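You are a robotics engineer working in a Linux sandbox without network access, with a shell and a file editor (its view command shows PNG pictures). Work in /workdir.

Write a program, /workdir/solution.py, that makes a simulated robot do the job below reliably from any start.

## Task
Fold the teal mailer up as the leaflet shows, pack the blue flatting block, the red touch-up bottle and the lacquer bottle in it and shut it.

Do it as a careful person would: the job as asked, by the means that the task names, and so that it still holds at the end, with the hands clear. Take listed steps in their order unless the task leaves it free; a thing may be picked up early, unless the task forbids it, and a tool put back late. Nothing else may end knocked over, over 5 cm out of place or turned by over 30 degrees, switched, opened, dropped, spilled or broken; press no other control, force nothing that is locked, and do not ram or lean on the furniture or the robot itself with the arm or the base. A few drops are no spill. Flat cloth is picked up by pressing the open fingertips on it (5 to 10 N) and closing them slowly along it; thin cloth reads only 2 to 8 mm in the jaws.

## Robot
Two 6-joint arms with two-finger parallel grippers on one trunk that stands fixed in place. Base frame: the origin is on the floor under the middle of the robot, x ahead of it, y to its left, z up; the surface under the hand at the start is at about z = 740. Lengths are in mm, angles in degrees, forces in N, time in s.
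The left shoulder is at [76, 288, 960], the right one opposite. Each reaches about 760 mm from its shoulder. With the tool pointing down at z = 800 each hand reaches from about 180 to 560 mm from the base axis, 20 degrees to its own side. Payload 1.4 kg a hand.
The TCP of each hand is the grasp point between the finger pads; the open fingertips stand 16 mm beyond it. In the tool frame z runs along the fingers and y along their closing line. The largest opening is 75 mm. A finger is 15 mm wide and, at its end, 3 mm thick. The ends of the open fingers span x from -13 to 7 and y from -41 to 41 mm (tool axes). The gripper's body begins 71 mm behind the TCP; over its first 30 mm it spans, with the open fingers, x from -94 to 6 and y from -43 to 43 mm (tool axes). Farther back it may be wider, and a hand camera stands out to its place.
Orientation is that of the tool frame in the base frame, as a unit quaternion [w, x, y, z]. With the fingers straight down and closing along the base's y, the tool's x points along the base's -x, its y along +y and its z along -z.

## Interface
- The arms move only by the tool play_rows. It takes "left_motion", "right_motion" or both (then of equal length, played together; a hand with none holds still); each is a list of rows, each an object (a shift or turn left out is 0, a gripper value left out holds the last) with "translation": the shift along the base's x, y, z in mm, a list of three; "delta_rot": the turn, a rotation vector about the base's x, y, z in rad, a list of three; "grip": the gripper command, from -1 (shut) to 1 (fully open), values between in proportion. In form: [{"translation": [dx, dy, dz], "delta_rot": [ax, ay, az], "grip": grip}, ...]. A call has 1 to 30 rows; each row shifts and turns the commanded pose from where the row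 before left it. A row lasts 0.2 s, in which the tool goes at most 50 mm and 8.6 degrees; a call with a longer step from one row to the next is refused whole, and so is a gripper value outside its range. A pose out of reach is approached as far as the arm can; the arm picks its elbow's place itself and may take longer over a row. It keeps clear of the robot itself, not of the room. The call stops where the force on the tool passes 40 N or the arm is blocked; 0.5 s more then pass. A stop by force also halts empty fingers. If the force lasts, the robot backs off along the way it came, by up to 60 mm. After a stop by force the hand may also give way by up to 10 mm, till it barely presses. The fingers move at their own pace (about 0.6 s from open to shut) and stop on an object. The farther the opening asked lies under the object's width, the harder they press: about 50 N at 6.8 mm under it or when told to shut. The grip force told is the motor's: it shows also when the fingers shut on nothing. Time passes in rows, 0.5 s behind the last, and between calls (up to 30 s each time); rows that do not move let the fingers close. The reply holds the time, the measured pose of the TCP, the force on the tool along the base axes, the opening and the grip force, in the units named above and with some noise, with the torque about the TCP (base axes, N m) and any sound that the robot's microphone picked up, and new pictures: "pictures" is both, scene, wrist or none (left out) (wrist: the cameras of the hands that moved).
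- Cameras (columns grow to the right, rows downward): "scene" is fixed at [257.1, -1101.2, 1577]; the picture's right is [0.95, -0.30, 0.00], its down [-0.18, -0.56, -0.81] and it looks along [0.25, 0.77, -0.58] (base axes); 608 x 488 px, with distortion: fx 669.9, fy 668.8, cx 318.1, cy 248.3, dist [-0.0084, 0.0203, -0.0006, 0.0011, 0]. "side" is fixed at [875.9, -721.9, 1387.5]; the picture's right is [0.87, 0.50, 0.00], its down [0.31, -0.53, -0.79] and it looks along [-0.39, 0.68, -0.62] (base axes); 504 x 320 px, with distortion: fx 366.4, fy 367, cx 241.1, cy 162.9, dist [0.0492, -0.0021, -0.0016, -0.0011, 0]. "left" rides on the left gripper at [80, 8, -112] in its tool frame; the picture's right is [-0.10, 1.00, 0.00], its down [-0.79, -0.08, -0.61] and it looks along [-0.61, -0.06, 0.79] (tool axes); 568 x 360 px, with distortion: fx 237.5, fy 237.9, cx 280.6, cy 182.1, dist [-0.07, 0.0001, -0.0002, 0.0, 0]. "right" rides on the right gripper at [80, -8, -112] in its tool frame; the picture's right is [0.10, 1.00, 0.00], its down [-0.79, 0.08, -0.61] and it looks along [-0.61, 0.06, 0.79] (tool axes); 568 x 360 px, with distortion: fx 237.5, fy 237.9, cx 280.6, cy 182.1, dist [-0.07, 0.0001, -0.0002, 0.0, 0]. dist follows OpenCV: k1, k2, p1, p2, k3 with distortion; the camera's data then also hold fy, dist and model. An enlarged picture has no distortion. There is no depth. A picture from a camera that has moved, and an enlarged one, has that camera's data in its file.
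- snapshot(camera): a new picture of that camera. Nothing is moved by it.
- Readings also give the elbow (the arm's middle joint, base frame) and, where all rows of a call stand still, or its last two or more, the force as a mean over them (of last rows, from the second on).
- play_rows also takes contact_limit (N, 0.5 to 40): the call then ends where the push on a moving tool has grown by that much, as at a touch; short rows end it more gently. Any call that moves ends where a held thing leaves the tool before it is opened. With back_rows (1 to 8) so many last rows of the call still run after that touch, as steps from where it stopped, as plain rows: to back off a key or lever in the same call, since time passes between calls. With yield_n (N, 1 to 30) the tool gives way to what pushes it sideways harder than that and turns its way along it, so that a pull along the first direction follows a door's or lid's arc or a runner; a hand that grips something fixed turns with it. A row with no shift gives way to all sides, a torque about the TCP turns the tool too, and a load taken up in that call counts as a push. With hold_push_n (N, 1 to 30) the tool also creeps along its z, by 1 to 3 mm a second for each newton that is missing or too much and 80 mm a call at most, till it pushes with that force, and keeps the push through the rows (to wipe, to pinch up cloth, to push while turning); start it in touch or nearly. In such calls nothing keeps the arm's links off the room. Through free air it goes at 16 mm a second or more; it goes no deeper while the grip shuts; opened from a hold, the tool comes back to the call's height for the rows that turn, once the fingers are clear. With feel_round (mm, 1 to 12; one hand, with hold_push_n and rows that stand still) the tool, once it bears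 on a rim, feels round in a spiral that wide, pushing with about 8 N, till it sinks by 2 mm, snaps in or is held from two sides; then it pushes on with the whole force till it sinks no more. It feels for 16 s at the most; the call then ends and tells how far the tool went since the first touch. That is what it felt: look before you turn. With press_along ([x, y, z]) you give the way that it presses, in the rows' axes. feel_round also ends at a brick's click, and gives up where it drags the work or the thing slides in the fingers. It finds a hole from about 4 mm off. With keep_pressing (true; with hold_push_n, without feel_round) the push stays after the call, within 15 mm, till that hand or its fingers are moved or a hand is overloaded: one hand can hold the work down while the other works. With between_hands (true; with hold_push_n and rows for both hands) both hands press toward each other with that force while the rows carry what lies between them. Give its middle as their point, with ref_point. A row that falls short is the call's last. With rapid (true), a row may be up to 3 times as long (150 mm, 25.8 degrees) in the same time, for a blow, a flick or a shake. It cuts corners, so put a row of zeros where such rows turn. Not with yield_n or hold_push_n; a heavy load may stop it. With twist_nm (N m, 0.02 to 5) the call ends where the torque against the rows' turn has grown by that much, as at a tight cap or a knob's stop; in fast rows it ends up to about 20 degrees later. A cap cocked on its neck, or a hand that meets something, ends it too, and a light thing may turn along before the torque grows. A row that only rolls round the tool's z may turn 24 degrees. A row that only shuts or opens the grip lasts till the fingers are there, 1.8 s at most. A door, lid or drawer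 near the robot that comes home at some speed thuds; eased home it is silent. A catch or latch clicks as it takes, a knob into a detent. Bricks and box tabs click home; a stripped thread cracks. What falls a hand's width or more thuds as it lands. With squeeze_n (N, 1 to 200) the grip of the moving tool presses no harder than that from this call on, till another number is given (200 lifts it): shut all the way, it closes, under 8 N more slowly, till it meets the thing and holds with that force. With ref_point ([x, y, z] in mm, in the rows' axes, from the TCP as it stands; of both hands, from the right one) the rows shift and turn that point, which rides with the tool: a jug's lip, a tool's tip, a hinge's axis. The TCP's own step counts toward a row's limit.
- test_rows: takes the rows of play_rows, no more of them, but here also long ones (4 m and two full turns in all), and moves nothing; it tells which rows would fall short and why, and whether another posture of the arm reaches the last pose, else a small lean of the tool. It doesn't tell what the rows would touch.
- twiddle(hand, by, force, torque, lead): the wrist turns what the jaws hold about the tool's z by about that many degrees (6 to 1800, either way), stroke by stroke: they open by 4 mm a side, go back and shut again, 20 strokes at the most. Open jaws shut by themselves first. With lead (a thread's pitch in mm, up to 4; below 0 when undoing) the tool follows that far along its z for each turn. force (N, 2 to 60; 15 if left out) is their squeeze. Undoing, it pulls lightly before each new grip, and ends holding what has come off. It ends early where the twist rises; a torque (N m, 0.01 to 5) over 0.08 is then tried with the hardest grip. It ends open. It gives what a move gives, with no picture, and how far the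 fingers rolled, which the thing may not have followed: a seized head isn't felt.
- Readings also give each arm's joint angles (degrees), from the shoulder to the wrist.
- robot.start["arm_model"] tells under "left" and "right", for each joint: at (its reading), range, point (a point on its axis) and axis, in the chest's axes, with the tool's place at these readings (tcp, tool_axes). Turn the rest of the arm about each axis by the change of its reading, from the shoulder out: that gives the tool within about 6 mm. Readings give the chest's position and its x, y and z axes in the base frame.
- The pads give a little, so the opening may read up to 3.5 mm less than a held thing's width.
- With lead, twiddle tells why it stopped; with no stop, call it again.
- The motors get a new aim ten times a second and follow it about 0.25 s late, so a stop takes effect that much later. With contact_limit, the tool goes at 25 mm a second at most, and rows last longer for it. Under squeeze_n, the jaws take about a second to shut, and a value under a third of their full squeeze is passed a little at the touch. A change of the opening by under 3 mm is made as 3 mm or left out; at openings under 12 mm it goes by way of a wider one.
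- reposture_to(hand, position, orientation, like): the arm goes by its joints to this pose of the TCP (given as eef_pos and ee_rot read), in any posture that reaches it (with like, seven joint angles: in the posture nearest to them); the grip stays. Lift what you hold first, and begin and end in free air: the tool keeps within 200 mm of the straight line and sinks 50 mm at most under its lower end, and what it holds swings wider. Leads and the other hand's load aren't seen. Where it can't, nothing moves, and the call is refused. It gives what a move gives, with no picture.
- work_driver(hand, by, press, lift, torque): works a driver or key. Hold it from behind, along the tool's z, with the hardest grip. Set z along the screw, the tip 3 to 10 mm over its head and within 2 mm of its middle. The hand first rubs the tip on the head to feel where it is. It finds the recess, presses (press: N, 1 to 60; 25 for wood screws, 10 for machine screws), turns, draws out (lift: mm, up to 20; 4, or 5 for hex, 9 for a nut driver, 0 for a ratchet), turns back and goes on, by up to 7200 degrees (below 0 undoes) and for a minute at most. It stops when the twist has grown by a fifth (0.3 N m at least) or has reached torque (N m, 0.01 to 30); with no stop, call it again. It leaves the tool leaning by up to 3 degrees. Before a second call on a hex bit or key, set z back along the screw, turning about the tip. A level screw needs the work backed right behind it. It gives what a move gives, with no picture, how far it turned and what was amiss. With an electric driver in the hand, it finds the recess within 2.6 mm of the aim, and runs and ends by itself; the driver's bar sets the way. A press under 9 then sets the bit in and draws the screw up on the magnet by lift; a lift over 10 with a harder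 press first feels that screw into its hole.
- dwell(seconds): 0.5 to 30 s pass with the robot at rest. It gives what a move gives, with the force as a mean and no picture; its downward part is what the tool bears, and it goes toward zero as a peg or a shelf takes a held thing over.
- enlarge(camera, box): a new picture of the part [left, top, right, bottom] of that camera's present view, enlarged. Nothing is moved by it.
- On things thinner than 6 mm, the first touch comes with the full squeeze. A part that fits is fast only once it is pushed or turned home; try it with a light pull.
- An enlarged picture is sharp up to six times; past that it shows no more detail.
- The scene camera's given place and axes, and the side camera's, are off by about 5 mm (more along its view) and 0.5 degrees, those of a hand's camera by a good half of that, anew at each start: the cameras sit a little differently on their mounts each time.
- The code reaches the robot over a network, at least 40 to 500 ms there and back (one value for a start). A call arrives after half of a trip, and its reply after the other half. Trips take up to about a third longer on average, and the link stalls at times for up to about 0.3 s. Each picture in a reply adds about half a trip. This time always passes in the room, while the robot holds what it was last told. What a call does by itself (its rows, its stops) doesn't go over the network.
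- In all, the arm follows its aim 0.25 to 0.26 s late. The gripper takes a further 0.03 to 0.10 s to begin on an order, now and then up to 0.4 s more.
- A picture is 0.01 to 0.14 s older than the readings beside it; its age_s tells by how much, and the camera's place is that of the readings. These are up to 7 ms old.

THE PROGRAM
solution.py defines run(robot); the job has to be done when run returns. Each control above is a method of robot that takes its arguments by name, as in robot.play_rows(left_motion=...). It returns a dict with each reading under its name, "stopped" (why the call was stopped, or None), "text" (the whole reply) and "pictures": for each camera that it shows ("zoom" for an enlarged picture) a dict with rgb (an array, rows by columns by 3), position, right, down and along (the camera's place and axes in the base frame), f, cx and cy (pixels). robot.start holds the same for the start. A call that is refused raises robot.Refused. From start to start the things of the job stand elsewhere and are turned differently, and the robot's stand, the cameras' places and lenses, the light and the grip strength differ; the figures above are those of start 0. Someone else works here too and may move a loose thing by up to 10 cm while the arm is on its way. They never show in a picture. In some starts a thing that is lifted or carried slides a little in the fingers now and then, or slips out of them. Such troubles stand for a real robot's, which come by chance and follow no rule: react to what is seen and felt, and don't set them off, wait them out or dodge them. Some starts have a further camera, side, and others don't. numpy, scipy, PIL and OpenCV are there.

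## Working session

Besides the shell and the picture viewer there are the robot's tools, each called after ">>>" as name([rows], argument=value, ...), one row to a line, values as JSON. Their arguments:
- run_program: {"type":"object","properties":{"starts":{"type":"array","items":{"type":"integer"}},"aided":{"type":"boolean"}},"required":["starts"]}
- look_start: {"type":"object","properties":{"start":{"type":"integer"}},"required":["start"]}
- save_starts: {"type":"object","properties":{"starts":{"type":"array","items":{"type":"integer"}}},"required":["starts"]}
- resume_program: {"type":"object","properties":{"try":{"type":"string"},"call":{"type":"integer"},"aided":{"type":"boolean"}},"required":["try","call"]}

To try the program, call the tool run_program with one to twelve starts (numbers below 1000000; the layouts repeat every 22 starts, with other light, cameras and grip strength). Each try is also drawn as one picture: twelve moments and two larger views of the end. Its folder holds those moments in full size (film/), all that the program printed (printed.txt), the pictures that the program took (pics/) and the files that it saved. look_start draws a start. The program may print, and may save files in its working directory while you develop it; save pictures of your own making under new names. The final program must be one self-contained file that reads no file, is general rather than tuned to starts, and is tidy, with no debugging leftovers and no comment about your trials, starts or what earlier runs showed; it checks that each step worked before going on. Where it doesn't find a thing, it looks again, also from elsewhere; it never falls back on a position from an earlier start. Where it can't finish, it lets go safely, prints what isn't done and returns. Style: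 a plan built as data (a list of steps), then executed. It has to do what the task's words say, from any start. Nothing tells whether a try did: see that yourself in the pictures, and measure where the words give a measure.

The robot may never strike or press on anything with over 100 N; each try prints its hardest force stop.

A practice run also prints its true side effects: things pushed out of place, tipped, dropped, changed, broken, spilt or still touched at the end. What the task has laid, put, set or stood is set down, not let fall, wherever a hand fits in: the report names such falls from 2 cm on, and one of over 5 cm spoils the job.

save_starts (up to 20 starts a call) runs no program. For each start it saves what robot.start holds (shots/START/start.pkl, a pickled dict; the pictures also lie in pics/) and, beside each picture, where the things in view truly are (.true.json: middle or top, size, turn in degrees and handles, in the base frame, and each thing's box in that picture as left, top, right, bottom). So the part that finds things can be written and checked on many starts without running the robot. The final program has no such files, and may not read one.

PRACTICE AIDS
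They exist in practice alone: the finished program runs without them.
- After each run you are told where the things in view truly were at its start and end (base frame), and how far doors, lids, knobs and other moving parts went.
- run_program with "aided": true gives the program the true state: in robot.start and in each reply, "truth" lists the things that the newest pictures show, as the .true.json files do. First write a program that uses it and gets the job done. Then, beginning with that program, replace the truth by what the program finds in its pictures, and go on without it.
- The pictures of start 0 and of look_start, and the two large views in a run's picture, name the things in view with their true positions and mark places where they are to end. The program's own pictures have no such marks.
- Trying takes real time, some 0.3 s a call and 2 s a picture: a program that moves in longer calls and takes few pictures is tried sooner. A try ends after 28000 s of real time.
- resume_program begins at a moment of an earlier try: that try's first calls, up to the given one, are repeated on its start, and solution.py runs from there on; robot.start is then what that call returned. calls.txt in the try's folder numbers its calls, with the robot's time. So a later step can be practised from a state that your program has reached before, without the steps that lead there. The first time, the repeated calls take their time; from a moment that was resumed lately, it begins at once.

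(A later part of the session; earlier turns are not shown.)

```bash
cd /workdir && ./lg
```

```text
--- 052_start8
== step 23 let_go [left] call 318
== step 24 survey [] call 321
look 325 [0.48 0.40 0.27] [403.6 0. 740. 0. -0. -93.8] front=90 back=86 lid=2 LFE=85 LBE=83 RFE=90 RBE=90 RO=90 RT=90 RI=90 | true [414.0, 3.0, 741.0] y-93.0 t0 LBE=84 LFE=88 RBE=89 RFE=89 RI=90 RO=90 RT=89
== step 25 hold_front [right] call 325
pinch 2.1
== step 26 close_side [left] call 330
[-65.2 3.7 23.9] 37.2
peek 340 [412.0, -3.0, 741.0] y-93.0 t0 front=90 LBE=90 LFE=90 LI=53 LO=90 LT=99 RBE=89 RFE=89 RI=90 RO=90 RT=89
[-69.8 1.3 24.6] 22.9
peek 342 [412.0, -3.0, 741.0] y-93.0 t0 front=90 LBE=90 LFE=90 LI=82 LO=90 LT=84 RBE=89 RFE=89 RI=90 RO=90 RT=89
[-70.9 -0.9 22. ] 20.3 [-2.6 1.1 13.9]
peek 344 [412.0, -3.0, 741.0] y-93.0 t0 front=90 LBE=90 LFE=90 LI=88 LO=90 LT=79 RBE=89 RFE=89 RI=90 RO=90 RT=89
peek 347 [412.0, -3.0, 741.0] y-93.0 t0 front=90 LBE=89 LFE=89 LI=82 LO=89 LT=84 RBE=89 RFE=89 RI=90 RO=90 RT=89
[-85.7 -21.2 61.5] [ 0.4 0. 22.5]
peek 354 [411.0, -2.0, 741.0] y-92.0 t0 front=90 LBE=84 LFE=88 LI=54 LO=45 LT=66 RFE=89 RI=90 RO=90 RT=89
look 359 [0.31 0.11] [400.3 -6.5 740. 0. -0. -94.1] front=89 back=87 lid=2 LFE=90 LBE=90 LO=90 LT=90 LI=90 RFE=90 RBE=90 RO=90 RT=90 RI=90 | true [411.0, -2.0, 741.0] y-92.0 t0 back=88 front=90 LFE=88 LI=47 RBE=89 RFE=89 RI=90 RO=90 RT=89
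== step 27 let_go [right] call 359
== step 28 survey [] call 362
look 366 [0.42 0.31 0.17] [401. -6. 740. 0. -0. -94.3] front=89 back=87 lid=2 LFE=90 LBE=90 LO=91 LT=90 LI=90 RFE=90 RBE=90 RO=90 RT=90 RI=90 | true [412.0, -1.0, 741.0] y-93.0 t0 LFE=88 LI=47 LO=45 LT=55 RBE=89 RFE=89 RI=90 RO=90 RT=89
== end 29 call 366
```

```bash
cd /workdir && wc -l src/*.py && cat mk.sh && cat src/a_geo.py src/b_arm.py
```

```text
  170 src/a_geo.py
  110 src/b_arm.py
  136 src/c_see.py
  163 src/d_fit.py
  117 src/e_rig.py
  213 src/f_steps.py
  210 src/g_walls.py
   60 src/h_sides.py
   17 src/y_exp.py
   80 src/z_dev.py
 1276 total
#!/bin/bash
# mk.sh [last] [run step]
cd /workdir; { cat src/[a-z]_*.py; echo "LAST=${1:-None}"; if [ -n "$2" ]; then echo "RESUME=('$2',$3)"; else echo "RESUME=None"; fi; } > solution.py
python -m pyflakes solution.py 2>/dev/null | head; python -c "import ast;ast.parse(open('solution.py').read())"
[ -n "$2" ] && grep -h "== \(step\|end\) $3 " runs/$2/log.txt; true
import cv2
import numpy as np
from scipy.spatial.transform import Rotation

TABLE = 740.0
CARD = 3.0
UP = np.array([0.0, 0.0, 1.0])
TIP = np.array([0.0, 0.0, 16.0])
CORNER = np.array([5.0, 0.0, 16.0])
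HANDS = ("left", "right")
OTHER = {"left": "right", "right": "left"}
OUTWARD = {"left": 1, "right": -1}


class Trouble(Exception):
    """A step did not come out as it should."""


# ---------------------------------------------------------------- geometry

def vec(*values):
    return np.array(values, float)


def unit(v):
    return np.asarray(v, float) / np.linalg.norm(v)


def sin(degrees):
    return np.sin(np.radians(degrees))


def cos(degrees):
    return np.cos(np.radians(degrees))


def wrap(degrees):
    return (degrees + 180) % 360 - 180


def heading(degrees):
    return vec(cos(degrees), sin(degrees), 0)


def bearing(v):
    return np.degrees(np.arctan2(v[1], v[0]))


def rot(rotvec):
    return cv2.Rodrigues(np.asarray(rotvec, float))[0]


def turn(axis, degrees):
    return rot(np.asarray(axis, float) * np.radians(degrees))


def rotvec(R):
    return Rotation.from_matrix(R).as_rotvec()


def inside(polygon, points):
    a, b = polygon, np.roll(polygon, -1, 0)
    x, y = points[:, :1], points[:, 1:2]
    cut = (b[:, 0] - a[:, 0]) * (y - a[:, 1]) / (b[:, 1] - a[:, 1] + 1e-12) + a[:, 0]
    return (((a[:, 1] > y) != (b[:, 1] > y)) & (x < cut)).sum(1) % 2 == 1


# ---------------------------------------------------------------- the mailer
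# Its frame lies under the middle of the floor panel: u to the right, v toward the lid, w up.

def make_panels():
    """name: (parent, point on the crease, axis that folds it inward, outline on the flat blank)"""
    def arc(u, v, radius, first, last, n):
        return [(u + radius * cos(t), v + radius * sin(t)) for t in np.linspace(first, last, n)]

    def strip(u0, u1, half0, half1):
        return [(u0, -half0), (u1, -half1), (u1, half1), (u0, half0)]

    def band(half, v0, v1):
        return [(-half, v0), (half, v0), (half, v1), (-half, v1)]

    panels = {
        "floor": (None, (0, 0), (1, 0), band(85.7, -49, 49)),
        "front": ("floor", (0, -49), (-1, 0),
                  [(-82.4, -49), (-82.4, -114)] + arc(0, -114, 11, 180, 0, 7) + [(82.4, -114), (82.4, -49)]),
        "back": ("floor", (0, 49), (1, 0), band(82.4, 49, 114)),
        "lid": ("back", (0, 114), (1, 0), band(74.4, 114, 208.6)),
        "tuck": ("lid", (0, 208.6), (1, 0),
                 [(-69.4, 208.6), (69.4, 208.6)] + arc(45.4, 243, 24, 0, 90, 5) + arc(-45.4, 243, 24, 90, 180, 5)),
    }
    ear = [(82.4, 52), (123, 52), (126.5, 55.5), (126.5, 97), (102, 111), (82.4, 112)]
    wing = [(74.4, 117), (84, 118), (94, 122), (104, 129), (116, 140), (129.5, 156), (129.5, 182), (74.4, 202)]
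    for sign, side in ((-1, "left "), (1, "right ")):
        for name, parent, outline in (
                ("front ear", "front", [(u, -v) for u, v in ear[::-1]]),
                ("back ear", "back", ear),
                ("wing", "lid", wing),
                ("outer", "floor", strip(85.7, 150.8, 50, 50)),
                ("top", side + "outer", strip(150.8, 157.5, 46, 46)),
                ("inner", side + "top", strip(157.5, 219.5, 46, 43.5))):
            panels[side + name] = (parent, (sign * outline[0][0], 0), (0, -sign),
                                   [(sign * u, v) for u, v in outline[::sign]])
    return {name: (parent, vec(*point, CARD / 2), vec(*axis, 0), np.array(outline, float))
            for name, (parent, point, axis, outline) in panels.items()}


def make_rim(spacing=4.0):
    """Points along all outlines: their panel, place, outward direction and whether they lie on a crease."""
    rows = []
    for index, name in enumerate(NAMES):
        outline = PANELS[name][3]
        for a, b in zip(outline, np.roll(outline, -1, 0)):
            n = max(1, round(np.linalg.norm(b - a) / spacing))
            out = unit([b[1] - a[1], a[0] - b[0]])
            points = a + np.outer((np.arange(n) + 0.5) / n, b - a)
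            crease = np.any([inside(PANELS[m][3], points + 0.4 * out) for m in NAMES if m != name], 0)
            rows += [(index, *point, *out, flag) for point, flag in zip(points, crease)]
    rows = np.array(rows)
    return rows[:, 0].astype(int), rows[:, 1:3], rows[:, 3:5], rows[:, 5] > 0


def hangs_on(name, crease):
    return name is not None and (name == crease or hangs_on(PANELS[name][0], crease))


PANELS = make_panels()
NAMES = list(PANELS)
CREASES = NAMES[1:]
RIM_PANEL, RIM_POINT, RIM_OUT, RIM_CREASE = make_rim()
HANGS_ON = np.array([[hangs_on(name, crease) for crease in CREASES] for name in NAMES])


class Mailer:
    """Its state: place (3), tilt about x and y, yaw, then the angle of every crease (mm, degrees)."""
    KEYS = ["x", "y", "z", "tilt x", "tilt y", "yaw"] + CREASES

    def __init__(self, state):
        self.state = np.array(state, float)
        self.p = self.state[:3]
        self.R = rot(np.radians([state[3], state[4], 0])) @ turn(UP, state[5])
        self.u, self.v = self.R[:, 0], self.R[:, 1]

    @classmethod
    def lying(cls, x, y, yaw):
        return cls([x, y, TABLE, 0, 0, yaw] + [0] * len(CREASES))

    def __getitem__(self, key):
        return self.state[self.KEYS.index(key)]

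    def at(self, u, v, w=0.0):
        return self.p + self.R @ vec(u, v, w)

    def local(self, points):
        return (points - self.p) @ self.R

    def frames(self):
        frames = {"floor": (self.R, self.p)}
        for name, angle in zip(CREASES, self.state[6:]):
            parent, point, axis, _ = PANELS[name]
            R, p = frames[parent]
            fold = turn(axis, angle)
            frames[name] = (R @ fold, p + R @ (point - fold @ point))
        return frames

    def on(self, panel, u, v, w=CARD / 2):
        """Where a point of the flat blank is now."""
        R, p = self.frames()[panel]
        return p + R @ vec(u, v, w)


# ---------------------------------------------------------------- the arms

class Arm:
    """One arm's kinematics, and the errors between its readings and where the hand truly is.

    error: joint offsets (6, degrees), sag under its weight (6, degrees), camera mount (3 mm, 3 degrees).
    """
    JOINTS = [0, 1, 3, 4, 5, 6]
    ERROR_SPREAD = vec(1.2, 1.8, 2.2, 3, 3, 3, 0, .3, .5, .7, .3, 0, 2.2, 2.2, 2.2, .3, .3, .3)
    PLAY_SPREAD = vec(.1, .1, .12, .25, .25, .25)
    STIFFNESS = vec(80, 80, 80, 10, 10, 10)

    def __init__(self, name, start):
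        model, chest = start["arm_model"][name], np.array(start["chest position"], float)
        self.name = name
        self.q0 = np.array(model["at"], float)[self.JOINTS]
        self.limits = np.array(model["range"], float)[self.JOINTS]
        self.points = np.array(model["point"], float)[self.JOINTS] + chest
        self.axes = np.array([unit(model["axis"][j]) for j in self.JOINTS])
        self.tcp = np.array(model["tcp"], float) + chest
        self.R0 = Rotation.from_matrix(np.array(model["tool_axes"]).T).as_matrix()
        self.base = vec(*self.points[0][:2], TABLE)
        self.error = np.zeros(18)
        self.read(start)
        self.resync()
        self.unsure = False

    def read(self, reply):
        self.q = np.array(reply[self.name + "_joint angles"], float)[self.JOINTS]
        self.read_p = np.array(reply[self.name + "_eef_pos"], float)
        self.read_R = Rotation.from_quat(np.roll(reply[self.name + "_ee_rot"], -1)).as_matrix()
        self.gap = reply[self.name + "_finger_gap"]
        self.force = np.array(reply[self.name + "_force"], float)

    def resync(self):
        """After a stop the robot's command is where the hand has got to."""
        self.command, self.aim, self.aim_q = (self.read_p, self.read_R), self.pose(), self.q
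        self.push, self.unsure = np.zeros(3), True

    def forward(self, q):
        R, t, points, axes = np.eye(3), np.zeros(3), [], []
        for point, axis, angle in zip(self.points, self.axes, q - self.q0):
            points.append(R @ point + t)
            axes.append(R @ axis)
            joint = turn(axis, angle)
            R, t = R @ joint, t + R @ (point - joint @ point)
        return R @ self.tcp + t, R @ self.R0, np.array(points), np.array(axes)

    def inverse(self, p, R, q=None):
        """Joint angles for a pose, and how far they keep from their limits (below zero: out of reach)."""
        q = vec(bearing(p - self.base), 40, 90, 35, 90, 0) if q is None else q
        for _ in range(30):
            p_now, R_now, points, axes = self.forward(q)
            miss = np.r_[p - p_now, 200 * rotvec(R @ R_now.T)]
            if np.linalg.norm(miss) < 0.2:
                q = wrap(q)
                return q, np.minimum(q - self.limits[:, 0], self.limits[:, 1] - q).min()
            J = np.vstack([np.cross(axes, p_now - points).T, 200 * axes.T])
            step = np.degrees(J.T @ np.linalg.solve(J @ J.T + 9 * np.eye(6), miss))
            q = q + step * min(1, 25 / np.abs(step).max())
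        return np.clip(wrap(q), *self.limits.T), -90.0

    def offsets(self, q, error):
        p, _, points, axes = self.forward(q)
        return error[:6] + error[6:12] * (np.cross(p - points, -UP) * axes).sum(1) / 400

    def drift(self, q, error, play=0):
        """The rigid motion (R, t) from the hand as read at these joint angles to the true hand."""
        p0, R0 = self.forward(q)[:2]
        p1, R1 = self.forward(q + self.offsets(q, error) + play)[:2]
        return R1 @ R0.T, p1 - R1 @ R0.T @ p0

    def pose(self):
        R, t = self.drift(self.q, self.error)
        return R @ self.read_p + t, R @ self.read_R

    def tip(self, offset=TIP):
        p, R = self.pose()
        return p + R @ offset

    def command_for(self, p, R, push=np.zeros(3)):
        """The pose to ask for so that the hand truly goes to (p, R) while its fingertips push with a force."""
        q, margin = self.inverse(p, R, self.aim_q)
        if margin > -20:
            self.aim_q = q - self.offsets(q, self.error)
        drift, t = self.drift(self.aim_q, self.error)
        p0, R0, points, axes = self.forward(self.aim_q)
        give = np.cross(axes, p0 + R0 @ TIP - points) @ push / 1000 / self.STIFFNESS
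        p1, R1 = self.forward(self.aim_q + np.degrees(give))[:2]
        return drift.T @ (p - t) + p1 - p0, R1 @ R0.T @ drift.T @ R


def tool(along, closing, camera):
    """The hand's orientation: fingers along one direction, closing along another, its camera toward a third."""
    z = unit(along)
    x = unit(np.cross(closing, z))
    x = x if x @ camera > 0 else -x
    return np.column_stack([x, np.cross(z, x), z])


def leaning(toward, tilt):
    """A direction that leans from straight down toward a level one."""
    return unit([toward[0], toward[1], 0]) * sin(tilt) - UP * cos(tilt)


def tip_at(point, R, offset=TIP):
    """The pose that puts a point of the hand (the fingertips, unless told otherwise) at a place."""
    return point - R @ offset, R
```

```bash
cd /workdir && cat src/c_see.py src/d_fit.py
```

```text
# ---------------------------------------------------------------- pictures

class View:
    """A picture with its camera. p and R are the camera's place and axes as best known."""

    def __init__(self, name, picture, arm=None):
        self.name, self.arm = name, arm
        self.image = cv2.GaussianBlur(np.asarray(picture["rgb"], np.float32), (0, 0), 0.7)
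        self.given_p = self.p = np.array(picture["position"], float)
        axes = np.column_stack([picture["right"], picture["down"], picture["along"]])
        self.given_R = self.R = Rotation.from_matrix(axes).as_matrix()
        self.f = vec(picture["f"], picture.get("fy", picture["f"]))
        self.centre = vec(picture["cx"], picture["cy"])
        self.dist = np.zeros(5) if picture.get("dist") is None else np.array(picture["dist"], float)
        self.size = vec(*self.image.shape[1::-1])
        if arm:
            self.q, self.tool_R, self.gap = arm.q, arm.read_R, arm.gap
        r, g, b = np.moveaxis(self.image, 2, 0)
        self.green = np.ascontiguousarray(g)
        self.teal = (np.minimum(g, b) - r - np.maximum(0, b - 1.15 * g)) / (r + g + b + 60)
        bench = (r - b) / (r + g + b + 60) > 0.045
        self.label = (self.teal > 0.06).astype(np.float32) - bench
        self.coarse = None

    def project(self, points):
        d = (np.asarray(points, float) - self.p) @ self.R
        x, y = np.moveaxis(d[..., :2] / np.maximum(d[..., 2:], 1e-3), -1, 0)
        k, r2 = self.dist, np.minimum(x * x + y * y, 3.3)
        radial = 1 + k[0] * r2 + k[1] * r2 ** 2 + k[4] * r2 ** 3
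        bent = np.stack([x * radial + 2 * k[2] * x * y + k[3] * (r2 + 2 * x * x),
                         y * radial + k[2] * (r2 + 2 * y * y) + 2 * k[3] * x * y], -1)
        return np.where(((d[..., 2] > 15) & (r2 < 3.2))[..., None], self.centre + self.f * bent, -1e4)

    def rays(self, pixels):
        K = np.array([[self.f[0], 0, self.centre[0]], [0, self.f[1], self.centre[1]], [0, 0, 1]])
        flat = cv2.undistortPoints(np.asarray(pixels, float).reshape(-1, 1, 2), K, self.dist)[:, 0]
        return np.c_[flat, np.ones(len(flat))] @ self.R.T

    def shows(self, pixels, border=4):
        return np.all((pixels > border) & (pixels < self.size - 1 - border), -1)

    @staticmethod
    def sample(layer, pixels):
        return cv2.remap(layer, np.asarray(pixels, np.float32), None, cv2.INTER_LINEAR)

    def overlap(self, frames, shrink=4):
        """How much of a mailer with these panel frames would fall on teal, less what would fall on the bench."""
        size = (self.size / shrink).astype(int)
        if self.coarse is None:
            grid = np.stack(np.meshgrid(np.arange(size[0]), np.arange(size[1])), -1) * shrink
            straight = np.dstack([(grid - self.centre) / self.f, np.ones(size[::-1])])
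            self.coarse = self.sample(cv2.blur(self.label, (shrink, shrink)),
                                      self.project(self.p + 100 * straight @ self.R.T))
        mask = np.zeros(size[::-1], np.uint8)
        for name, (R, p) in frames.items():
            d = (PANELS[name][3] @ R[:, :2].T + p + R[:, 2] * CARD / 2 - self.p) @ self.R
            if d[:, 2].max() > 20:
                pixels = (self.centre + self.f * d[:, :2] / np.maximum(d[:, 2:], 10)) / shrink
                cv2.fillPoly(mask, [np.round(pixels * 8).astype(np.int32)], 1, cv2.LINE_8, 3)
        return float((self.coarse * mask).sum())


def crossings(frames, eye, points):
    """For each ray from the eye and each panel: how far along it meets the panel (1: at its point)."""
    found = np.full((len(points), len(NAMES)), np.inf)
    for index, name in enumerate(NAMES):
        R, p = frames[name]
        origin, rays = (eye - p) @ R, (points - eye) @ R
        for face in (0, CARD):
            t = (face - origin[2]) / (rays[:, 2] + 1e-9)
            met = (t > 0) & inside(PANELS[name][3], origin[:2] + t[:, None] * rays[:, :2])
            found[met, index] = np.minimum(found[met, index], t[met])
    return found


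def expected_edges(frames, view):
    """The points where the picture should show the end of a teal face, against the room or against a cut edge."""
    R = np.array([frames[name][0] for name in NAMES])[RIM_PANEL]
    normal, out = R[:, :, 2], np.einsum("nij,nj->ni", R[:, :, :2], RIM_OUT)
    P = np.einsum("nij,nj->ni", R[:, :, :2], RIM_POINT) + np.array([frames[name][1] for name in NAMES])[RIM_PANEL]
    facing = ((view.p - P) * normal).sum(1) / np.linalg.norm(view.p - P, axis=1)
    P = P + normal * (facing[:, None] > 0) * CARD
    k = np.flatnonzero(view.shows(view.project(P)) & (np.abs(facing) > 0.15))
    P, out, along, panel = P[k], out[k], np.cross(normal[k], out[k]), RIM_PANEL[k]
    distance = np.linalg.norm(P - view.p, axis=1)
    ray = (P - view.p) / distance[:, None]
    across = np.cross(ray, along)
    across *= (np.sign((across * out).sum(1)) / np.linalg.norm(across, axis=1))[:, None]
    before = crossings(frames, view.p, P - out)
    before[np.arange(len(k)), panel] = np.inf
    cut = np.where(RIM_CREASE[k], 0, CARD * np.maximum(0, -(out * ray).sum(1)))
    beyond = crossings(frames, view.p, P + across * (cut + 1.2)[:, None]).min(1, initial=np.inf)
    free = np.isinf(beyond)
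    use = (before.min(1, initial=np.inf) > 1 - 2 / distance) & (free | (cut * view.f[0] / distance > 1.2) & (beyond > 1))
    pixels = view.project(P)
    n = (view.project(P + along) - pixels)[:, ::-1] * [1, -1]
    n *= (np.sign(((view.project(P + across) - pixels) * n).sum(1)) / (np.linalg.norm(n, axis=1) + 1e-9))[:, None]
    return {"P": P[use], "pixel": pixels[use], "normal": n[use], "panel": panel[use], "free": free[use]}


def find_edges(view, edges, reach):
    """How far from each expected point, along its normal, the picture has such an edge, and whether it has one."""
    if not len(edges["P"]):
        return np.zeros(0), np.zeros(0, bool)
    reach = np.broadcast_to(reach, len(edges["P"]))[:, None]
    s = np.arange(-np.ceil(reach.max()) - 2, np.ceil(reach.max()) + 2.1, 0.5)
    n = edges["normal"][:, None]
    line = edges["pixel"][:, None] + n * s[:, None]
    beside = [line + n[..., ::-1] * [shift, -shift] for shift in (-2, 0, 2)]
    teal = np.array([view.sample(view.teal, points) for points in beside])
    green = np.array([view.sample(view.green, points) for points in beside])
    fades = (teal[..., :-6] - teal[..., 6:]).min(0)
    darkens = 0.25 * ((green[..., :-6] - green[..., 6:]) / (green[..., :-6] + 20)).min(0)
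    valid = (teal[1, :, :-6] > 0.08) & view.shows(line[:, 3:-3], 3)
    score, s = np.where(edges["free"][:, None], fades, np.maximum(fades, darkens)) * valid, s[3:-3]
    peak = (score >= np.roll(score, 1, 1)) & (score > np.roll(score, -1, 1)) & (score > 0.05) & (np.abs(s) <= reach)
    peak &= np.roll(valid, 1, 1) & np.roll(valid, -1, 1)
    j = np.argmax(peak * (np.minimum(score, 0.15) + 0.05) / (1 + (s / (0.6 * reach)) ** 2), 1).clip(1, len(s) - 2)
    a, b, c = (score[np.arange(len(j)), j + k] for k in (-1, 0, 1))
    return s[j] + 0.25 * np.clip((a - c) / np.minimum(a - 2 * b + c, -1e-6), -1, 1), peak[np.arange(len(j)), j]


def find_fingertip(view, near):
    """The pixel of the dark fingertip that points up the picture near a pixel, or None."""
    x, y = np.round(near).astype(int)
    patch = cv2.resize(view.image[y - 14:y + 16, x - 14:x + 15].max(2), None, fx=4, fy=4, interpolation=cv2.INTER_CUBIC)
    dark, light = np.percentile(patch[-24:], 12), np.median(patch[:12])
    if light < 1.6 * dark or patch[:12].min() < 0.7 * light:
        return None
    parts = cv2.connectedComponents((patch < (dark + light) / 2).astype(np.uint8))[1]
    rows, columns = np.nonzero(parts == np.bincount(parts[-4], minlength=2)[1:].argmax() + 1)
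    if not len(rows) or rows.min() < 12:
        return None
    return vec(x - 14 + (columns[rows < rows.min() + 6].mean() - 1.5) / 4, y - 14 + (rows.min() - 2) / 4)


class Estimate:
    """What is known about the arms' errors, the fixed cameras and the mailer, refined with every picture."""
    PART = {"left": slice(0, 18), "right": slice(18, 36), "scene": slice(36, 42), "side": slice(42, 48),
            "left play": slice(48, 54), "right play": slice(54, 60), "mailer": slice(60, 60 + len(Mailer.KEYS))}
    EDGE_NOISE = 2.0

    def __init__(self, arms):
        self.arms = arms
        self.x = np.zeros(self.PART["mailer"].stop)
        fixed = vec(6, 6, 6, 0.5, 0.5, 0.5)
        self.cov = np.diag(np.r_[Arm.ERROR_SPREAD, Arm.ERROR_SPREAD, fixed, fixed, np.zeros(len(self.x) - 48)] ** 2)
        self.random = np.random.default_rng(0)

    @property
    def mailer(self):
        return Mailer(self.x[self.PART["mailer"]])

    def index(self, key):
        return self.PART["mailer"].start + Mailer.KEYS.index(key)

    def spread(self, key):
        return np.sqrt(self.cov[self.index(key), self.index(key)])

    def forget(self, indices, spread):
        self.cov[indices, :] = self.cov[:, indices] = 0
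        self.cov[indices, indices] = np.square(spread)

    def expect(self, key, value=None, spread=0.0):
        """Take a new guess for one of the mailer's values."""
        if value is not None:
            self.x[self.index(key)] = value
        self.forget([self.index(key)], spread)

    def suppose(self, guesses):
        """guesses {key: (value, spread)}"""
        for key, (value, spread) in guesses.items():
            self.expect(key, value, spread)

    def loosen(self, keys, spread):
        for key in keys:
            self.cov[self.index(key), self.index(key)] += spread ** 2

    def trust_cameras(self):
        self.forget(np.arange(48), 0)

    def place(self, view, x=None):
        x = self.x if x is None else x
        error = x[self.PART[view.name]]
        if view.arm:
            R, t = view.arm.drift(view.q, error, x[self.PART[view.name + " play"]])
            view.p = R @ (view.given_p + view.tool_R @ error[12:15]) + t
            view.R = R @ rot(view.tool_R @ np.radians(error[15:])) @ view.given_R
        else:
            view.p, view.R = view.given_p + error[:3], rot(np.radians(error[3:])) @ view.given_R
        return view

    def camera_motion(self, view):
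        """How the camera shifts and turns with each value."""
        motion = np.zeros((6, len(self.x)))
        self.place(view)
        p, R = view.p, view.R
        for part in [view.name] + [view.name + " play"] * bool(view.arm):
            for i in range(self.PART[part].start, self.PART[part].stop):
                if self.cov[i, i] > 0:
                    self.place(view, self.x + 0.1 * np.eye(len(self.x))[i])
                    motion[:, i] = np.r_[view.p - p, rotvec(view.R @ R.T)] / 0.1
        self.place(view)
        return motion

    def slopes(self, view, motion, mailer, frames, P, normal, panel):
        """How each edge point moves along its normal in the picture with each value."""
        pixel = view.project(P)
        G = np.stack([((view.project(P + 0.1 * axis) - pixel) * normal).sum(1) / 0.1 for axis in np.eye(3)], 1)
        J = -np.hstack([G, np.cross(P - view.p, G)]) @ motion
        columns = [G, np.radians(np.cross(P - mailer.p, G))]
        for k, name in enumerate(CREASES):
            (R, p), (_, point, axis, _) = frames[name], PANELS[name]
            columns.append((np.radians((np.cross(R @ axis, P - p - R @ point) * G).sum(1)) * HANGS_ON[panel, k])[:, None])
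        J[:, self.PART["mailer"]] = np.hstack(columns)
        return J

    def root(self):
        values, vectors = np.linalg.eigh(self.cov)
        return vectors[:, values > 1e-9] * np.sqrt(values[values > 1e-9])

    def search(self, views, motions, root, tries):
        """A rough fit by the areas of teal, for when the guess may be far off."""
        places = [(view.p, view.R) for view in views]

        def score(z):
            change = root @ z
            frames, total = Mailer((self.x + change)[self.PART["mailer"]]).frames(), 0.0
            for view, motion, (p, R) in zip(views, motions, places):
                twist = motion @ change
                view.p, view.R = p + twist[:3], rot(twist[3:]) @ R
                total += view.overlap(frames)
            return total - 0.5 * z @ z

        best = np.zeros(root.shape[1])
        for width in (1.2, 0.8, 0.5, 0.35, 0.25, 0.15, 0.1):
            guesses = np.vstack([best, best + width * self.random.standard_normal((tries, len(best)))])
            top = guesses[np.argsort([-score(z) for z in guesses])[:5]]
            best = max([top[0], top.mean(0)], key=score)
        return best

    def fit(self, views, tries=0):
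        """Bring the estimate into line with these pictures. Gives the share of expected edges found in each."""
        for hand in HANDS:
            self.x[self.PART[hand + " play"]] = 0
            self.forget(np.arange(len(self.x))[self.PART[hand + " play"]], Arm.PLAY_SPREAD)
        motions = [self.camera_motion(view) for view in views]
        root, x0 = self.root(), self.x.copy()
        z = self.search(views, motions, root, tries) if tries else np.zeros(root.shape[1])
        for width in np.array([1, 0.7, 0.45, 0.3, 0.2, 0.1, 0.05, 0]) * (1.0 if tries else 2.5):
            self.x = x0 + root @ z
            mailer = self.mailer
            frames, rows, misses, reaches, shares = mailer.frames(), [], [], [], []
            for view, motion in zip(views, motions):
                edges = expected_edges(frames, self.place(view))
                J = self.slopes(view, motion, mailer, frames, edges["P"], edges["normal"], edges["panel"]) @ root
                reach = np.clip(width * np.linalg.norm(J, axis=1), 0, 32) + 3
                miss, found = find_edges(view, edges, reach)
                rows.append(J[found]), misses.append(miss[found]), reaches.append(reach[found])
                shares.append(found.sum() / (len(found) + 1))
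            J, miss, reach = np.vstack(rows), np.concatenate(misses), np.concatenate(reaches)
            step = np.zeros(len(z))
            for soft in (1, 0.5, 0.35, 0.35):
                weight = 1 / (1 + ((miss - J @ step) / (soft * reach)) ** 2) ** 2 / (self.EDGE_NOISE * reach / 3) ** 2
                information = np.eye(len(z)) + J.T @ (J * weight[:, None])
                step = np.linalg.solve(information, J.T @ (weight * miss) - z)
            z = z + step
        self.x, self.cov = x0 + root @ z, root @ np.linalg.solve(information, root.T)
        self.share_errors()
        for view in views:
            self.place(view)
        return shares

    def fit_fingertips(self, view):
        """The fingertips in a hand's own picture tell how its camera sits on the mount."""
        points = view.arm.read_p + np.array([[5.7, s * (view.gap / 2 + 2), 16] for s in (-1, 1)]) @ view.tool_R.T
        mount = np.arange(12, 18) + self.PART[view.name].start

        def pixels(error):
            view.p = view.given_p + view.tool_R @ error[:3]
            view.R = rot(view.tool_R @ np.radians(error[3:])) @ view.given_R
            return view.project(points)

        expected = pixels(self.x[mount])
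        seen = [find_fingertip(view, pixel) for pixel in expected]
        if all(pixel is not None for pixel in seen):
            J = np.zeros((4, len(self.x)))
            J[:, mount] = np.column_stack([(pixels(self.x[mount] + 0.1 * e) - expected).ravel() / 0.1 for e in np.eye(6)])
            miss, noise = (seen - expected).ravel(), J @ self.cov @ J.T + 1.5 ** 2 * np.eye(4)
            if miss @ np.linalg.solve(noise, miss) < 20:
                gain = self.cov @ J.T @ np.linalg.inv(noise)
                self.x, self.cov = self.x + gain @ miss, self.cov - gain @ J @ self.cov
        self.share_errors()

    def share_errors(self):
        for hand in HANDS:
            self.arms[hand].error = self.x[self.PART[hand]].copy()
```

```bash
cd /workdir && cat src/e_rig.py src/f_steps.py
```

```text
# ---------------------------------------------------------------- moving and looking

class Rig:
    """The robot, moved in true poses."""

    def __init__(self, robot):
        self.robot = robot
        self.arms = {hand: Arm(hand, robot.start) for hand in HANDS}
        self.known = Estimate(self.arms)
        self.fixed = {name: View(name, picture) for name, picture in robot.start["pictures"].items() if name not in HANDS}
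        self.stopped = None

    @property
    def mailer(self):
        return self.known.mailer

    def take(self, reply):
        for arm in self.arms.values():
            if arm.name + "_eef_pos" in reply:
                arm.read(reply)
        return reply

    def line(self, hand, poses, step=35.0, swing=7.0):
        """Poses a row apart, on straight lines from the hand's present aim through the given ones."""
        (p, R), path = self.arms[hand].aim, []
        for p_next, R_next in poses:
            change = rotvec(R_next @ R.T)
            n = int(np.ceil(max(np.linalg.norm(p_next - p) / step, np.degrees(np.linalg.norm(change)) / swing, 0.5)))
            path += [(p + (p_next - p) * t, rot(change * t) @ R) for t in np.arange(1, n + 1) / n]
            p, R = p_next, R_next
        return path

    def play(self, paths, gaps=None, pushes=None, **options):
        """Run paths {hand: poses}, together. False if it was cut short.

        gaps {hand: opening, or one for each pose}; pushes {hand: force to build up on the way and then keep}.
        """
        n = max(len(path) for path in paths.values())
        rows = {}
        for hand, path in paths.items():
            arm, gap = self.arms[hand], (gaps or {}).get(hand)
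            push = (pushes or {}).get(hand)
            push = arm.push if push is None else push
            p, R = arm.command
            rows[hand] = []
            for i in range(n):
                k = (i * len(path)) // n
                p_next, R_next = arm.command_for(*path[k], arm.push + (push - arm.push) * (i + 1) / n)
                shift, change = p_next - p, rotvec(R_next @ R.T)
                shift *= min(1, 48 / (np.linalg.norm(shift) + 1e-9))
                change *= min(1, 0.147 / (np.linalg.norm(change) + 1e-9))
                row = {"translation": shift.tolist(), "delta_rot": change.tolist()}
                if gap is not None:
                    row["grip"] = float(np.clip((gap if np.isscalar(gap) else gap[k]) / 37.5 - 1, -1, 1))
                rows[hand].append(row)
                p, R = p + shift, rot(change) @ R
            arm.command, arm.aim, arm.push = (p, R), path[-1], push
        for first in range(0, n, 30):
            try:
                reply = self.take(self.robot.play_rows(**{h + "_motion": r[first:first + 30] for h, r in rows.items()}, **options))
                self.stopped = reply["stopped"] or ("out of reach" if "out of reach" in reply["text"] else None)
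            except self.robot.Refused as refusal:
                self.stopped = str(refusal)
            if self.stopped:
                for hand in paths:
                    self.arms[hand].resync()
                return False
        return True

    def move(self, hand, *poses, gap=None, push=None, step=35.0, swing=7.0, **options):
        return self.play({hand: self.line(hand, poses, step, swing)}, {hand: gap}, {hand: push}, **options)

    def bear(self, hand, push, rows=5):
        return self.play({hand: [self.arms[hand].aim] * rows}, pushes={hand: push})

    def recover(self, hand):
        """After a stop the robot's command isn't known exactly: set it anew, in free air."""
        arm = self.arms[hand]
        if getattr(arm, "unsure", False):
            p, R = arm.command_for(*arm.aim)
            self.take(self.robot.reposture_to(hand=hand, position=p.tolist(), like=np.insert(arm.q, 2, 0).tolist(),
                                              orientation=np.roll(Rotation.from_matrix(R).as_quat(), 1).tolist()))
            arm.command, arm.unsure = (p, R), False

    def shift(self, hand, by, **options):
        p, R = self.arms[hand].aim
        return self.move(hand, (p + by, R), **options)

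    def grip(self, hand, gap, **options):
        return self.play({hand: [self.arms[hand].aim] * 2}, {hand: gap}, **options)

    def wait(self, seconds):
        self.take(self.robot.dwell(seconds=seconds))

    def picture(self, name, around=None, half=300.0):
        if name in HANDS:
            reply = self.take(self.robot.snapshot(camera=name))
            return self.known.place(View(name, reply["pictures"][name], self.arms[name]))
        if around is None:
            return self.known.place(View(name, self.take(self.robot.snapshot(camera=name))["pictures"][name]))
        camera = self.known.place(self.fixed[name])
        size = camera.size / 2 * min(1, 2 * half * camera.f[0] / np.linalg.norm(around - camera.p) / camera.size[0])
        middle = np.clip(camera.project(around), size, camera.size - size)
        box = [int(round(value)) for value in np.r_[middle - size, middle + size]]
        return self.known.place(View(name, self.take(self.robot.enlarge(camera=name, box=box))["pictures"]["zoom"]))

    def look(self, *cameras, tries=0):
        """Fit the mailer to new pictures. The arms' errors may change with it, and their aims are kept true."""
        before = {hand: arm.drift(arm.aim_q, arm.error) for hand, arm in self.arms.items()}
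        views = [self.picture(name, self.mailer.at(0, 30, 40)) for name in cameras]
        self.shares = self.known.fit(views, tries)
        for hand, arm in self.arms.items():
            (R0, t0), (R1, t1), (p, R) = before[hand], arm.drift(arm.aim_q, arm.error), arm.aim
            arm.aim = (R1 @ R0.T @ (p - t0) + t1, R1 @ R0.T @ R)
        return views


# ---------------------------------------------------------------- steps
AHEAD = vec(1, 0, 0)
TOWARD_ROBOT = -AHEAD
NO_PUSH = np.zeros(3)
OVERHANG = 36


def rest_pose(hand):
    return vec(290, 330 * OUTWARD[hand], 960), tool(-UP, vec(0, 1, 0), TOWARD_ROBOT)


def reaching(arm, point, tilt, roll=0):
    """Fingers leaning away from the arm's base, the camera on the near side unless rolled."""
    out = unit([*(point - arm.base)[:2], 0])
    return tool(leaning(out, tilt), np.cross(UP, out), -out - UP) @ turn(UP, roll * OUTWARD[arm.name])


def steepest(arm, point, roll=0):
    """Fingertips at a point, leaning no more than the reach asks for."""
    for tilt in range(0, 61, 4):
        pose = tip_at(point, reaching(arm, point, tilt, roll))
        if arm.inverse(*pose)[1] > 12:
            return pose
    raise Trouble(f"the {arm.name} hand cannot reach {point.round()}")


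def watching(arm, target, distance, tilt, roll):
    """A pose from which the hand's camera looks at a target."""
    R = reaching(arm, target, tilt, roll)
    return target - R @ (vec(80, 0, -112) + distance * vec(-0.61, 0, 0.79)), R


def rest(rig, *hands):
    hands = hands or HANDS
    paths = {}
    for hand in hands:
        p, R = rig.arms[hand].aim
        paths[hand] = rig.line(hand, [(vec(p[0], p[1], max(p[2], 880)), R), rest_pose(hand)])
    rig.play(paths)
    for hand in hands:
        rig.recover(hand)


def calibrate(rig, first):
    for hand in HANDS:
        arm, count = rig.arms[hand], 0
        rest(rig, OTHER[hand])
        for tilt, roll in ((0, 0), (20, 0), (15, 70), (35, 60), (15, -60)):
            for distance in (260, 320, 380, 440):
                p, R = watching(arm, rig.mailer.at(0, 40), distance, tilt, roll)
                if p[2] > TABLE + 85 and arm.inverse(p, R)[1] > 8:
                    rig.move(hand, (p, R), gap=75)
                    if first and count < 3:
                        rig.known.fit_fingertips(rig.picture(hand))
                    rig.look(hand, tries=80 if first and count < 3 else 0)
                    note(hand, tilt, roll, distance, rig.shares, arm.error[:6], arm.error[12:15], rig.mailer.state[[0, 1, 5]])
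                    count += 1
                    break
    rest(rig)


def find_bench_edge(rig, hand="left"):
    R = tool(-UP, AHEAD, vec(0, OUTWARD[hand], 0))
    xs, ys = np.arange(178, 390.0), np.arange(-150, 150.0, 3)
    rig.edge = 330.0
    for _ in range(2):
        rig.move(hand, (vec(rig.edge + 30, 90 * OUTWARD[hand], 900), R))
        view = rig.picture(hand)
        pixels = view.project(np.dstack([*np.meshgrid(xs, ys), np.full((len(ys), len(xs)), TABLE)]))
        colour, usable = view.sample(view.image, pixels), view.shows(pixels) & (view.sample(view.teal, pixels) < 0.04)
        change = np.linalg.norm(np.log(colour[:, 6:] + 15) - np.log(colour[:, :-6] + 15), axis=2)
        change = np.minimum(change, 0.6) * usable[:, 6:] * usable[:, :-6]
        profile = np.convolve(change.mean(0), np.ones(5) / 5, "same")
        rig.edge = float(xs[3 + profile.argmax()])
        note("edge", rig.edge, profile.max(), np.median(profile))
    rest(rig, hand)


def fingertip_at(arm, point):
    """Shut fingertips at a point, leaning no more than the reach asks for."""
    tilt = np.clip((np.linalg.norm((point - arm.base)[:2]) - 450) / 4, 0, 48)
    return tip_at(point, reaching(arm, point, tilt), CORNER)


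def settle(rig, hand, goal, axes=(1, 1, 1), offset=TIP, within=2.0, tries=3, step=8):
    """The soft arm stops short: ask for more till a point of the hand is at its goal."""
    for _ in range(tries):
        miss = (goal - rig.arms[hand].tip(offset)) * axes
        if np.linalg.norm(miss) < within:
            break
        rig.shift(hand, miss * min(1, 20 / np.linalg.norm(miss)), step=step)


def press_on(rig, hand, point, R, force=12, gap=0, hover=60):
    rig.move(hand, tip_at(point + hover * UP, R), gap=gap)
    rig.recover(hand)
    rig.move(hand, tip_at(point + 10 * UP, R), step=20)
    rig.move(hand, tip_at(point, R), step=4)
    rig.bear(hand, -force * UP, 6)


def lift_off(rig, hand, height=80):
    p, R = rig.arms[hand].pose()
    rig.move(hand, (p + 3 * UP, R), (p + 8 * UP, R), push=NO_PUSH)
    rig.shift(hand, (height - 8) * UP)


BALANCE = 55j
HULL = np.array([s * u + 1j * v for s in (-1, 1) for u, v in ((82, -114), (126, -100), (220, -44), (220, 44), (129, 182), (60, 262))])
PUSHES = [(s * u + 1j * v, s * du + 1j * dv) for s in (-1, 1) for u, v, du, dv in (
    (45, -114, 0, 1), (126.5, -80, -1, 0), (190, -45, 0, 1), (219.5, 22, -1, 0), (219.5, -22, -1, 0), (190, 45, 0, -1),
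    (129.5, 168, -1, 0), (105, 191, -0.34, -0.94), (69.4, 232, -1, 0), (25, 267, 0, -1))]


def spin(degrees):
    return np.exp(1j * np.radians(degrees))


def pushed(rig, middle, yaw, steps=26):
    """What pushing on an edge would do to the flat blank, 10 mm a step. Places on the bench are complex numbers here.

    For each push and step: where the fingertip is, the blank's middle and yaw, and the hand that can do it.
    """
    lever = np.repeat([point - BALANCE for point, _ in PUSHES], 3)
    normal = np.repeat([way for _, way in PUSHES], 3)
    way = 10 * normal * np.tile(spin(vec(-20, 0, 20)), len(PUSHES))
    rate = np.degrees((np.conj(lever) * way).imag / (135 ** 2 + np.abs(lever) ** 2))
    yaws = yaw + rate[:, None] * np.arange(steps + 1)
    contact = middle + spin(yaw) * lever[:, None] + np.cumsum(spin(yaws) * way[:, None], 1) - spin(yaw) * way[:, None]
    finger = contact - 6 * spin(yaws) * normal[:, None]
    finger[:, 0] -= 18 * spin(yaw) * normal
    middles = contact - spin(yaws) * lever[:, None]
    far = np.array([np.maximum.accumulate(np.abs(finger - complex(*rig.arms[hand].base[:2])), 1) for hand in HANDS])
    hull = middles[..., None] + spin(yaws)[..., None] * (HULL - BALANCE)
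    outside = np.maximum.reduce([170 - hull.real, hull.real - rig.edge - 460, np.abs(hull.imag) - 300]).max(2).clip(0)
    worse = np.maximum.accumulate((outside - outside[:, :1]).clip(0), 1)
    possible = (far.min(0) < 620) & (np.minimum.accumulate(finger.real, 1) > rig.edge + 18)
    effort = np.where(possible, 2 * worse + 0.4 * np.arange(steps + 1) + 0.1 * (far.min(0) - 500).clip(0), np.inf)
    return finger, middles, yaws, far.argmin(0), effort


def turn_blank(rig):
    """Push the flat blank round till its front faces the robot, a little way in from the edge of the bench."""
    goal = rig.edge + 114 + 55 + 35

    def miss(middle, yaw):
        return 2.5 * np.abs(wrap(yaw + 90)) + np.abs(middle - goal)

    for _ in range(12):
        m = rig.mailer
        middle = complex(*m.at(0, BALANCE.imag)[:2])
        if abs(wrap(m["yaw"] + 90)) < 14 and -25 < (middle - goal).real < 70 and abs(middle.imag) < 50:
            return
        finger, middles, yaws, hands, effort = pushed(rig, middle, m["yaw"])
        now = miss(middles, yaws) + effort
        choices = []
        for push in np.argsort(now[:, 2:].min(1))[:30]:
            for n in {2 + now[push, 2:].argmin(), 8, 16}:
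                after = pushed(rig, middles[push, n], yaws[push, n])
                then = (miss(*after[1:3]) + after[4]).min() + effort[push, n]
                choices.append((then + 0.4 * now[push, n], push, n))
        _, push, n = min(choices)
        hand = HANDS[hands[push, n]]
        arm, path = rig.arms[hand], [vec(z.real, z.imag, TABLE) for z in finger[push, :n + 1]]
        origin = middles[push, n] - spin(yaws[push, n]) * BALANCE
        note("stroke", hand, m.local(path[0]), path[0], path[-1], vec(origin.real, origin.imag, wrap(yaws[push, n])))
        rest(rig, OTHER[hand])
        touch_down(rig, {hand: path[0]})
        note(" down", arm.tip(CORNER), arm.force)
        rig.move(hand, *[fingertip_at(arm, point - 4 * UP) for point in path[1:]], step=15)
        note(" end", arm.tip(CORNER), arm.force)
        lift_off(rig, hand, 150)
        for key, value, spread in (("x", origin.real, 8 + n), ("y", origin.imag, 8 + n), ("yaw", yaws[push, n], 3 + n / 2)):
            rig.known.expect(key, value, spread)
        rig.look("left", "right", "scene", tries=60)
    raise Trouble("the blank would not turn to face the robot")


def touch_down(rig, points):
    for height, step in ((60, 35), (10, 20), (-4, 4)):
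        rig.play({hand: rig.line(hand, [fingertip_at(rig.arms[hand], point + height * UP)], step)
                  for hand, point in points.items()}, dict.fromkeys(points, 0))


def overhang_front(rig):
    """Both hands push on the side walls' far edges till the front wall stands out over the edge of the bench."""
    for _ in range(3):
        m = rig.mailer
        overhang = rig.edge - m.at(-45, -114)[0]
        note("overhang", overhang, m.state[[0, 1, 5]])
        if abs(overhang - OVERHANG) < 9 and abs(wrap(m["yaw"] + 90)) < 4:
            return
        starts = {hand: m.at(-185 * OUTWARD[hand], 45 + 24) for hand in HANDS}
        ends = {hand: vec(rig.edge - OVERHANG + 4 + 114 + 45, m["y"] + 185 * OUTWARD[hand], TABLE) for hand in HANDS}
        touch_down(rig, starts)
        level = max(min(point[0] for point in starts.values()), ends["left"][0])
        for x in (level, ends["left"][0]):
            rig.play({h: rig.line(h, [fingertip_at(rig.arms[h], vec(x + 2, ends[h][1], TABLE - 4))], 8) for h in HANDS})
        for hand in HANDS:
            settle(rig, hand, ends[hand], (1, 0, 0), vec(8, 0, 16), within=1.5)
            note(" end", rig.arms[hand].tip(CORNER), ends[hand], rig.arms[hand].force)
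        rig.play({h: rig.line(h, [(rig.arms[h].pose()[0] + by, rig.arms[h].aim[1]) for by in (vec(8, 0, 6), vec(-60, 0, 140))]) for h in HANDS})
        for key, value, spread in (("x", rig.edge - OVERHANG + 114, 6), ("y", m["y"], 15), ("yaw", -90, 3)):
            rig.known.expect(key, value, spread)
        rig.look("left", "right", "scene", tries=30)
    raise Trouble("the blank would not slide to the edge of the bench")


def lower_tip(R, gap):
    """The inner corner of the lower fingertip, in the tool's axes."""
    return vec(0, -np.sign(R[2, 1]) * gap / 2, 16)
```

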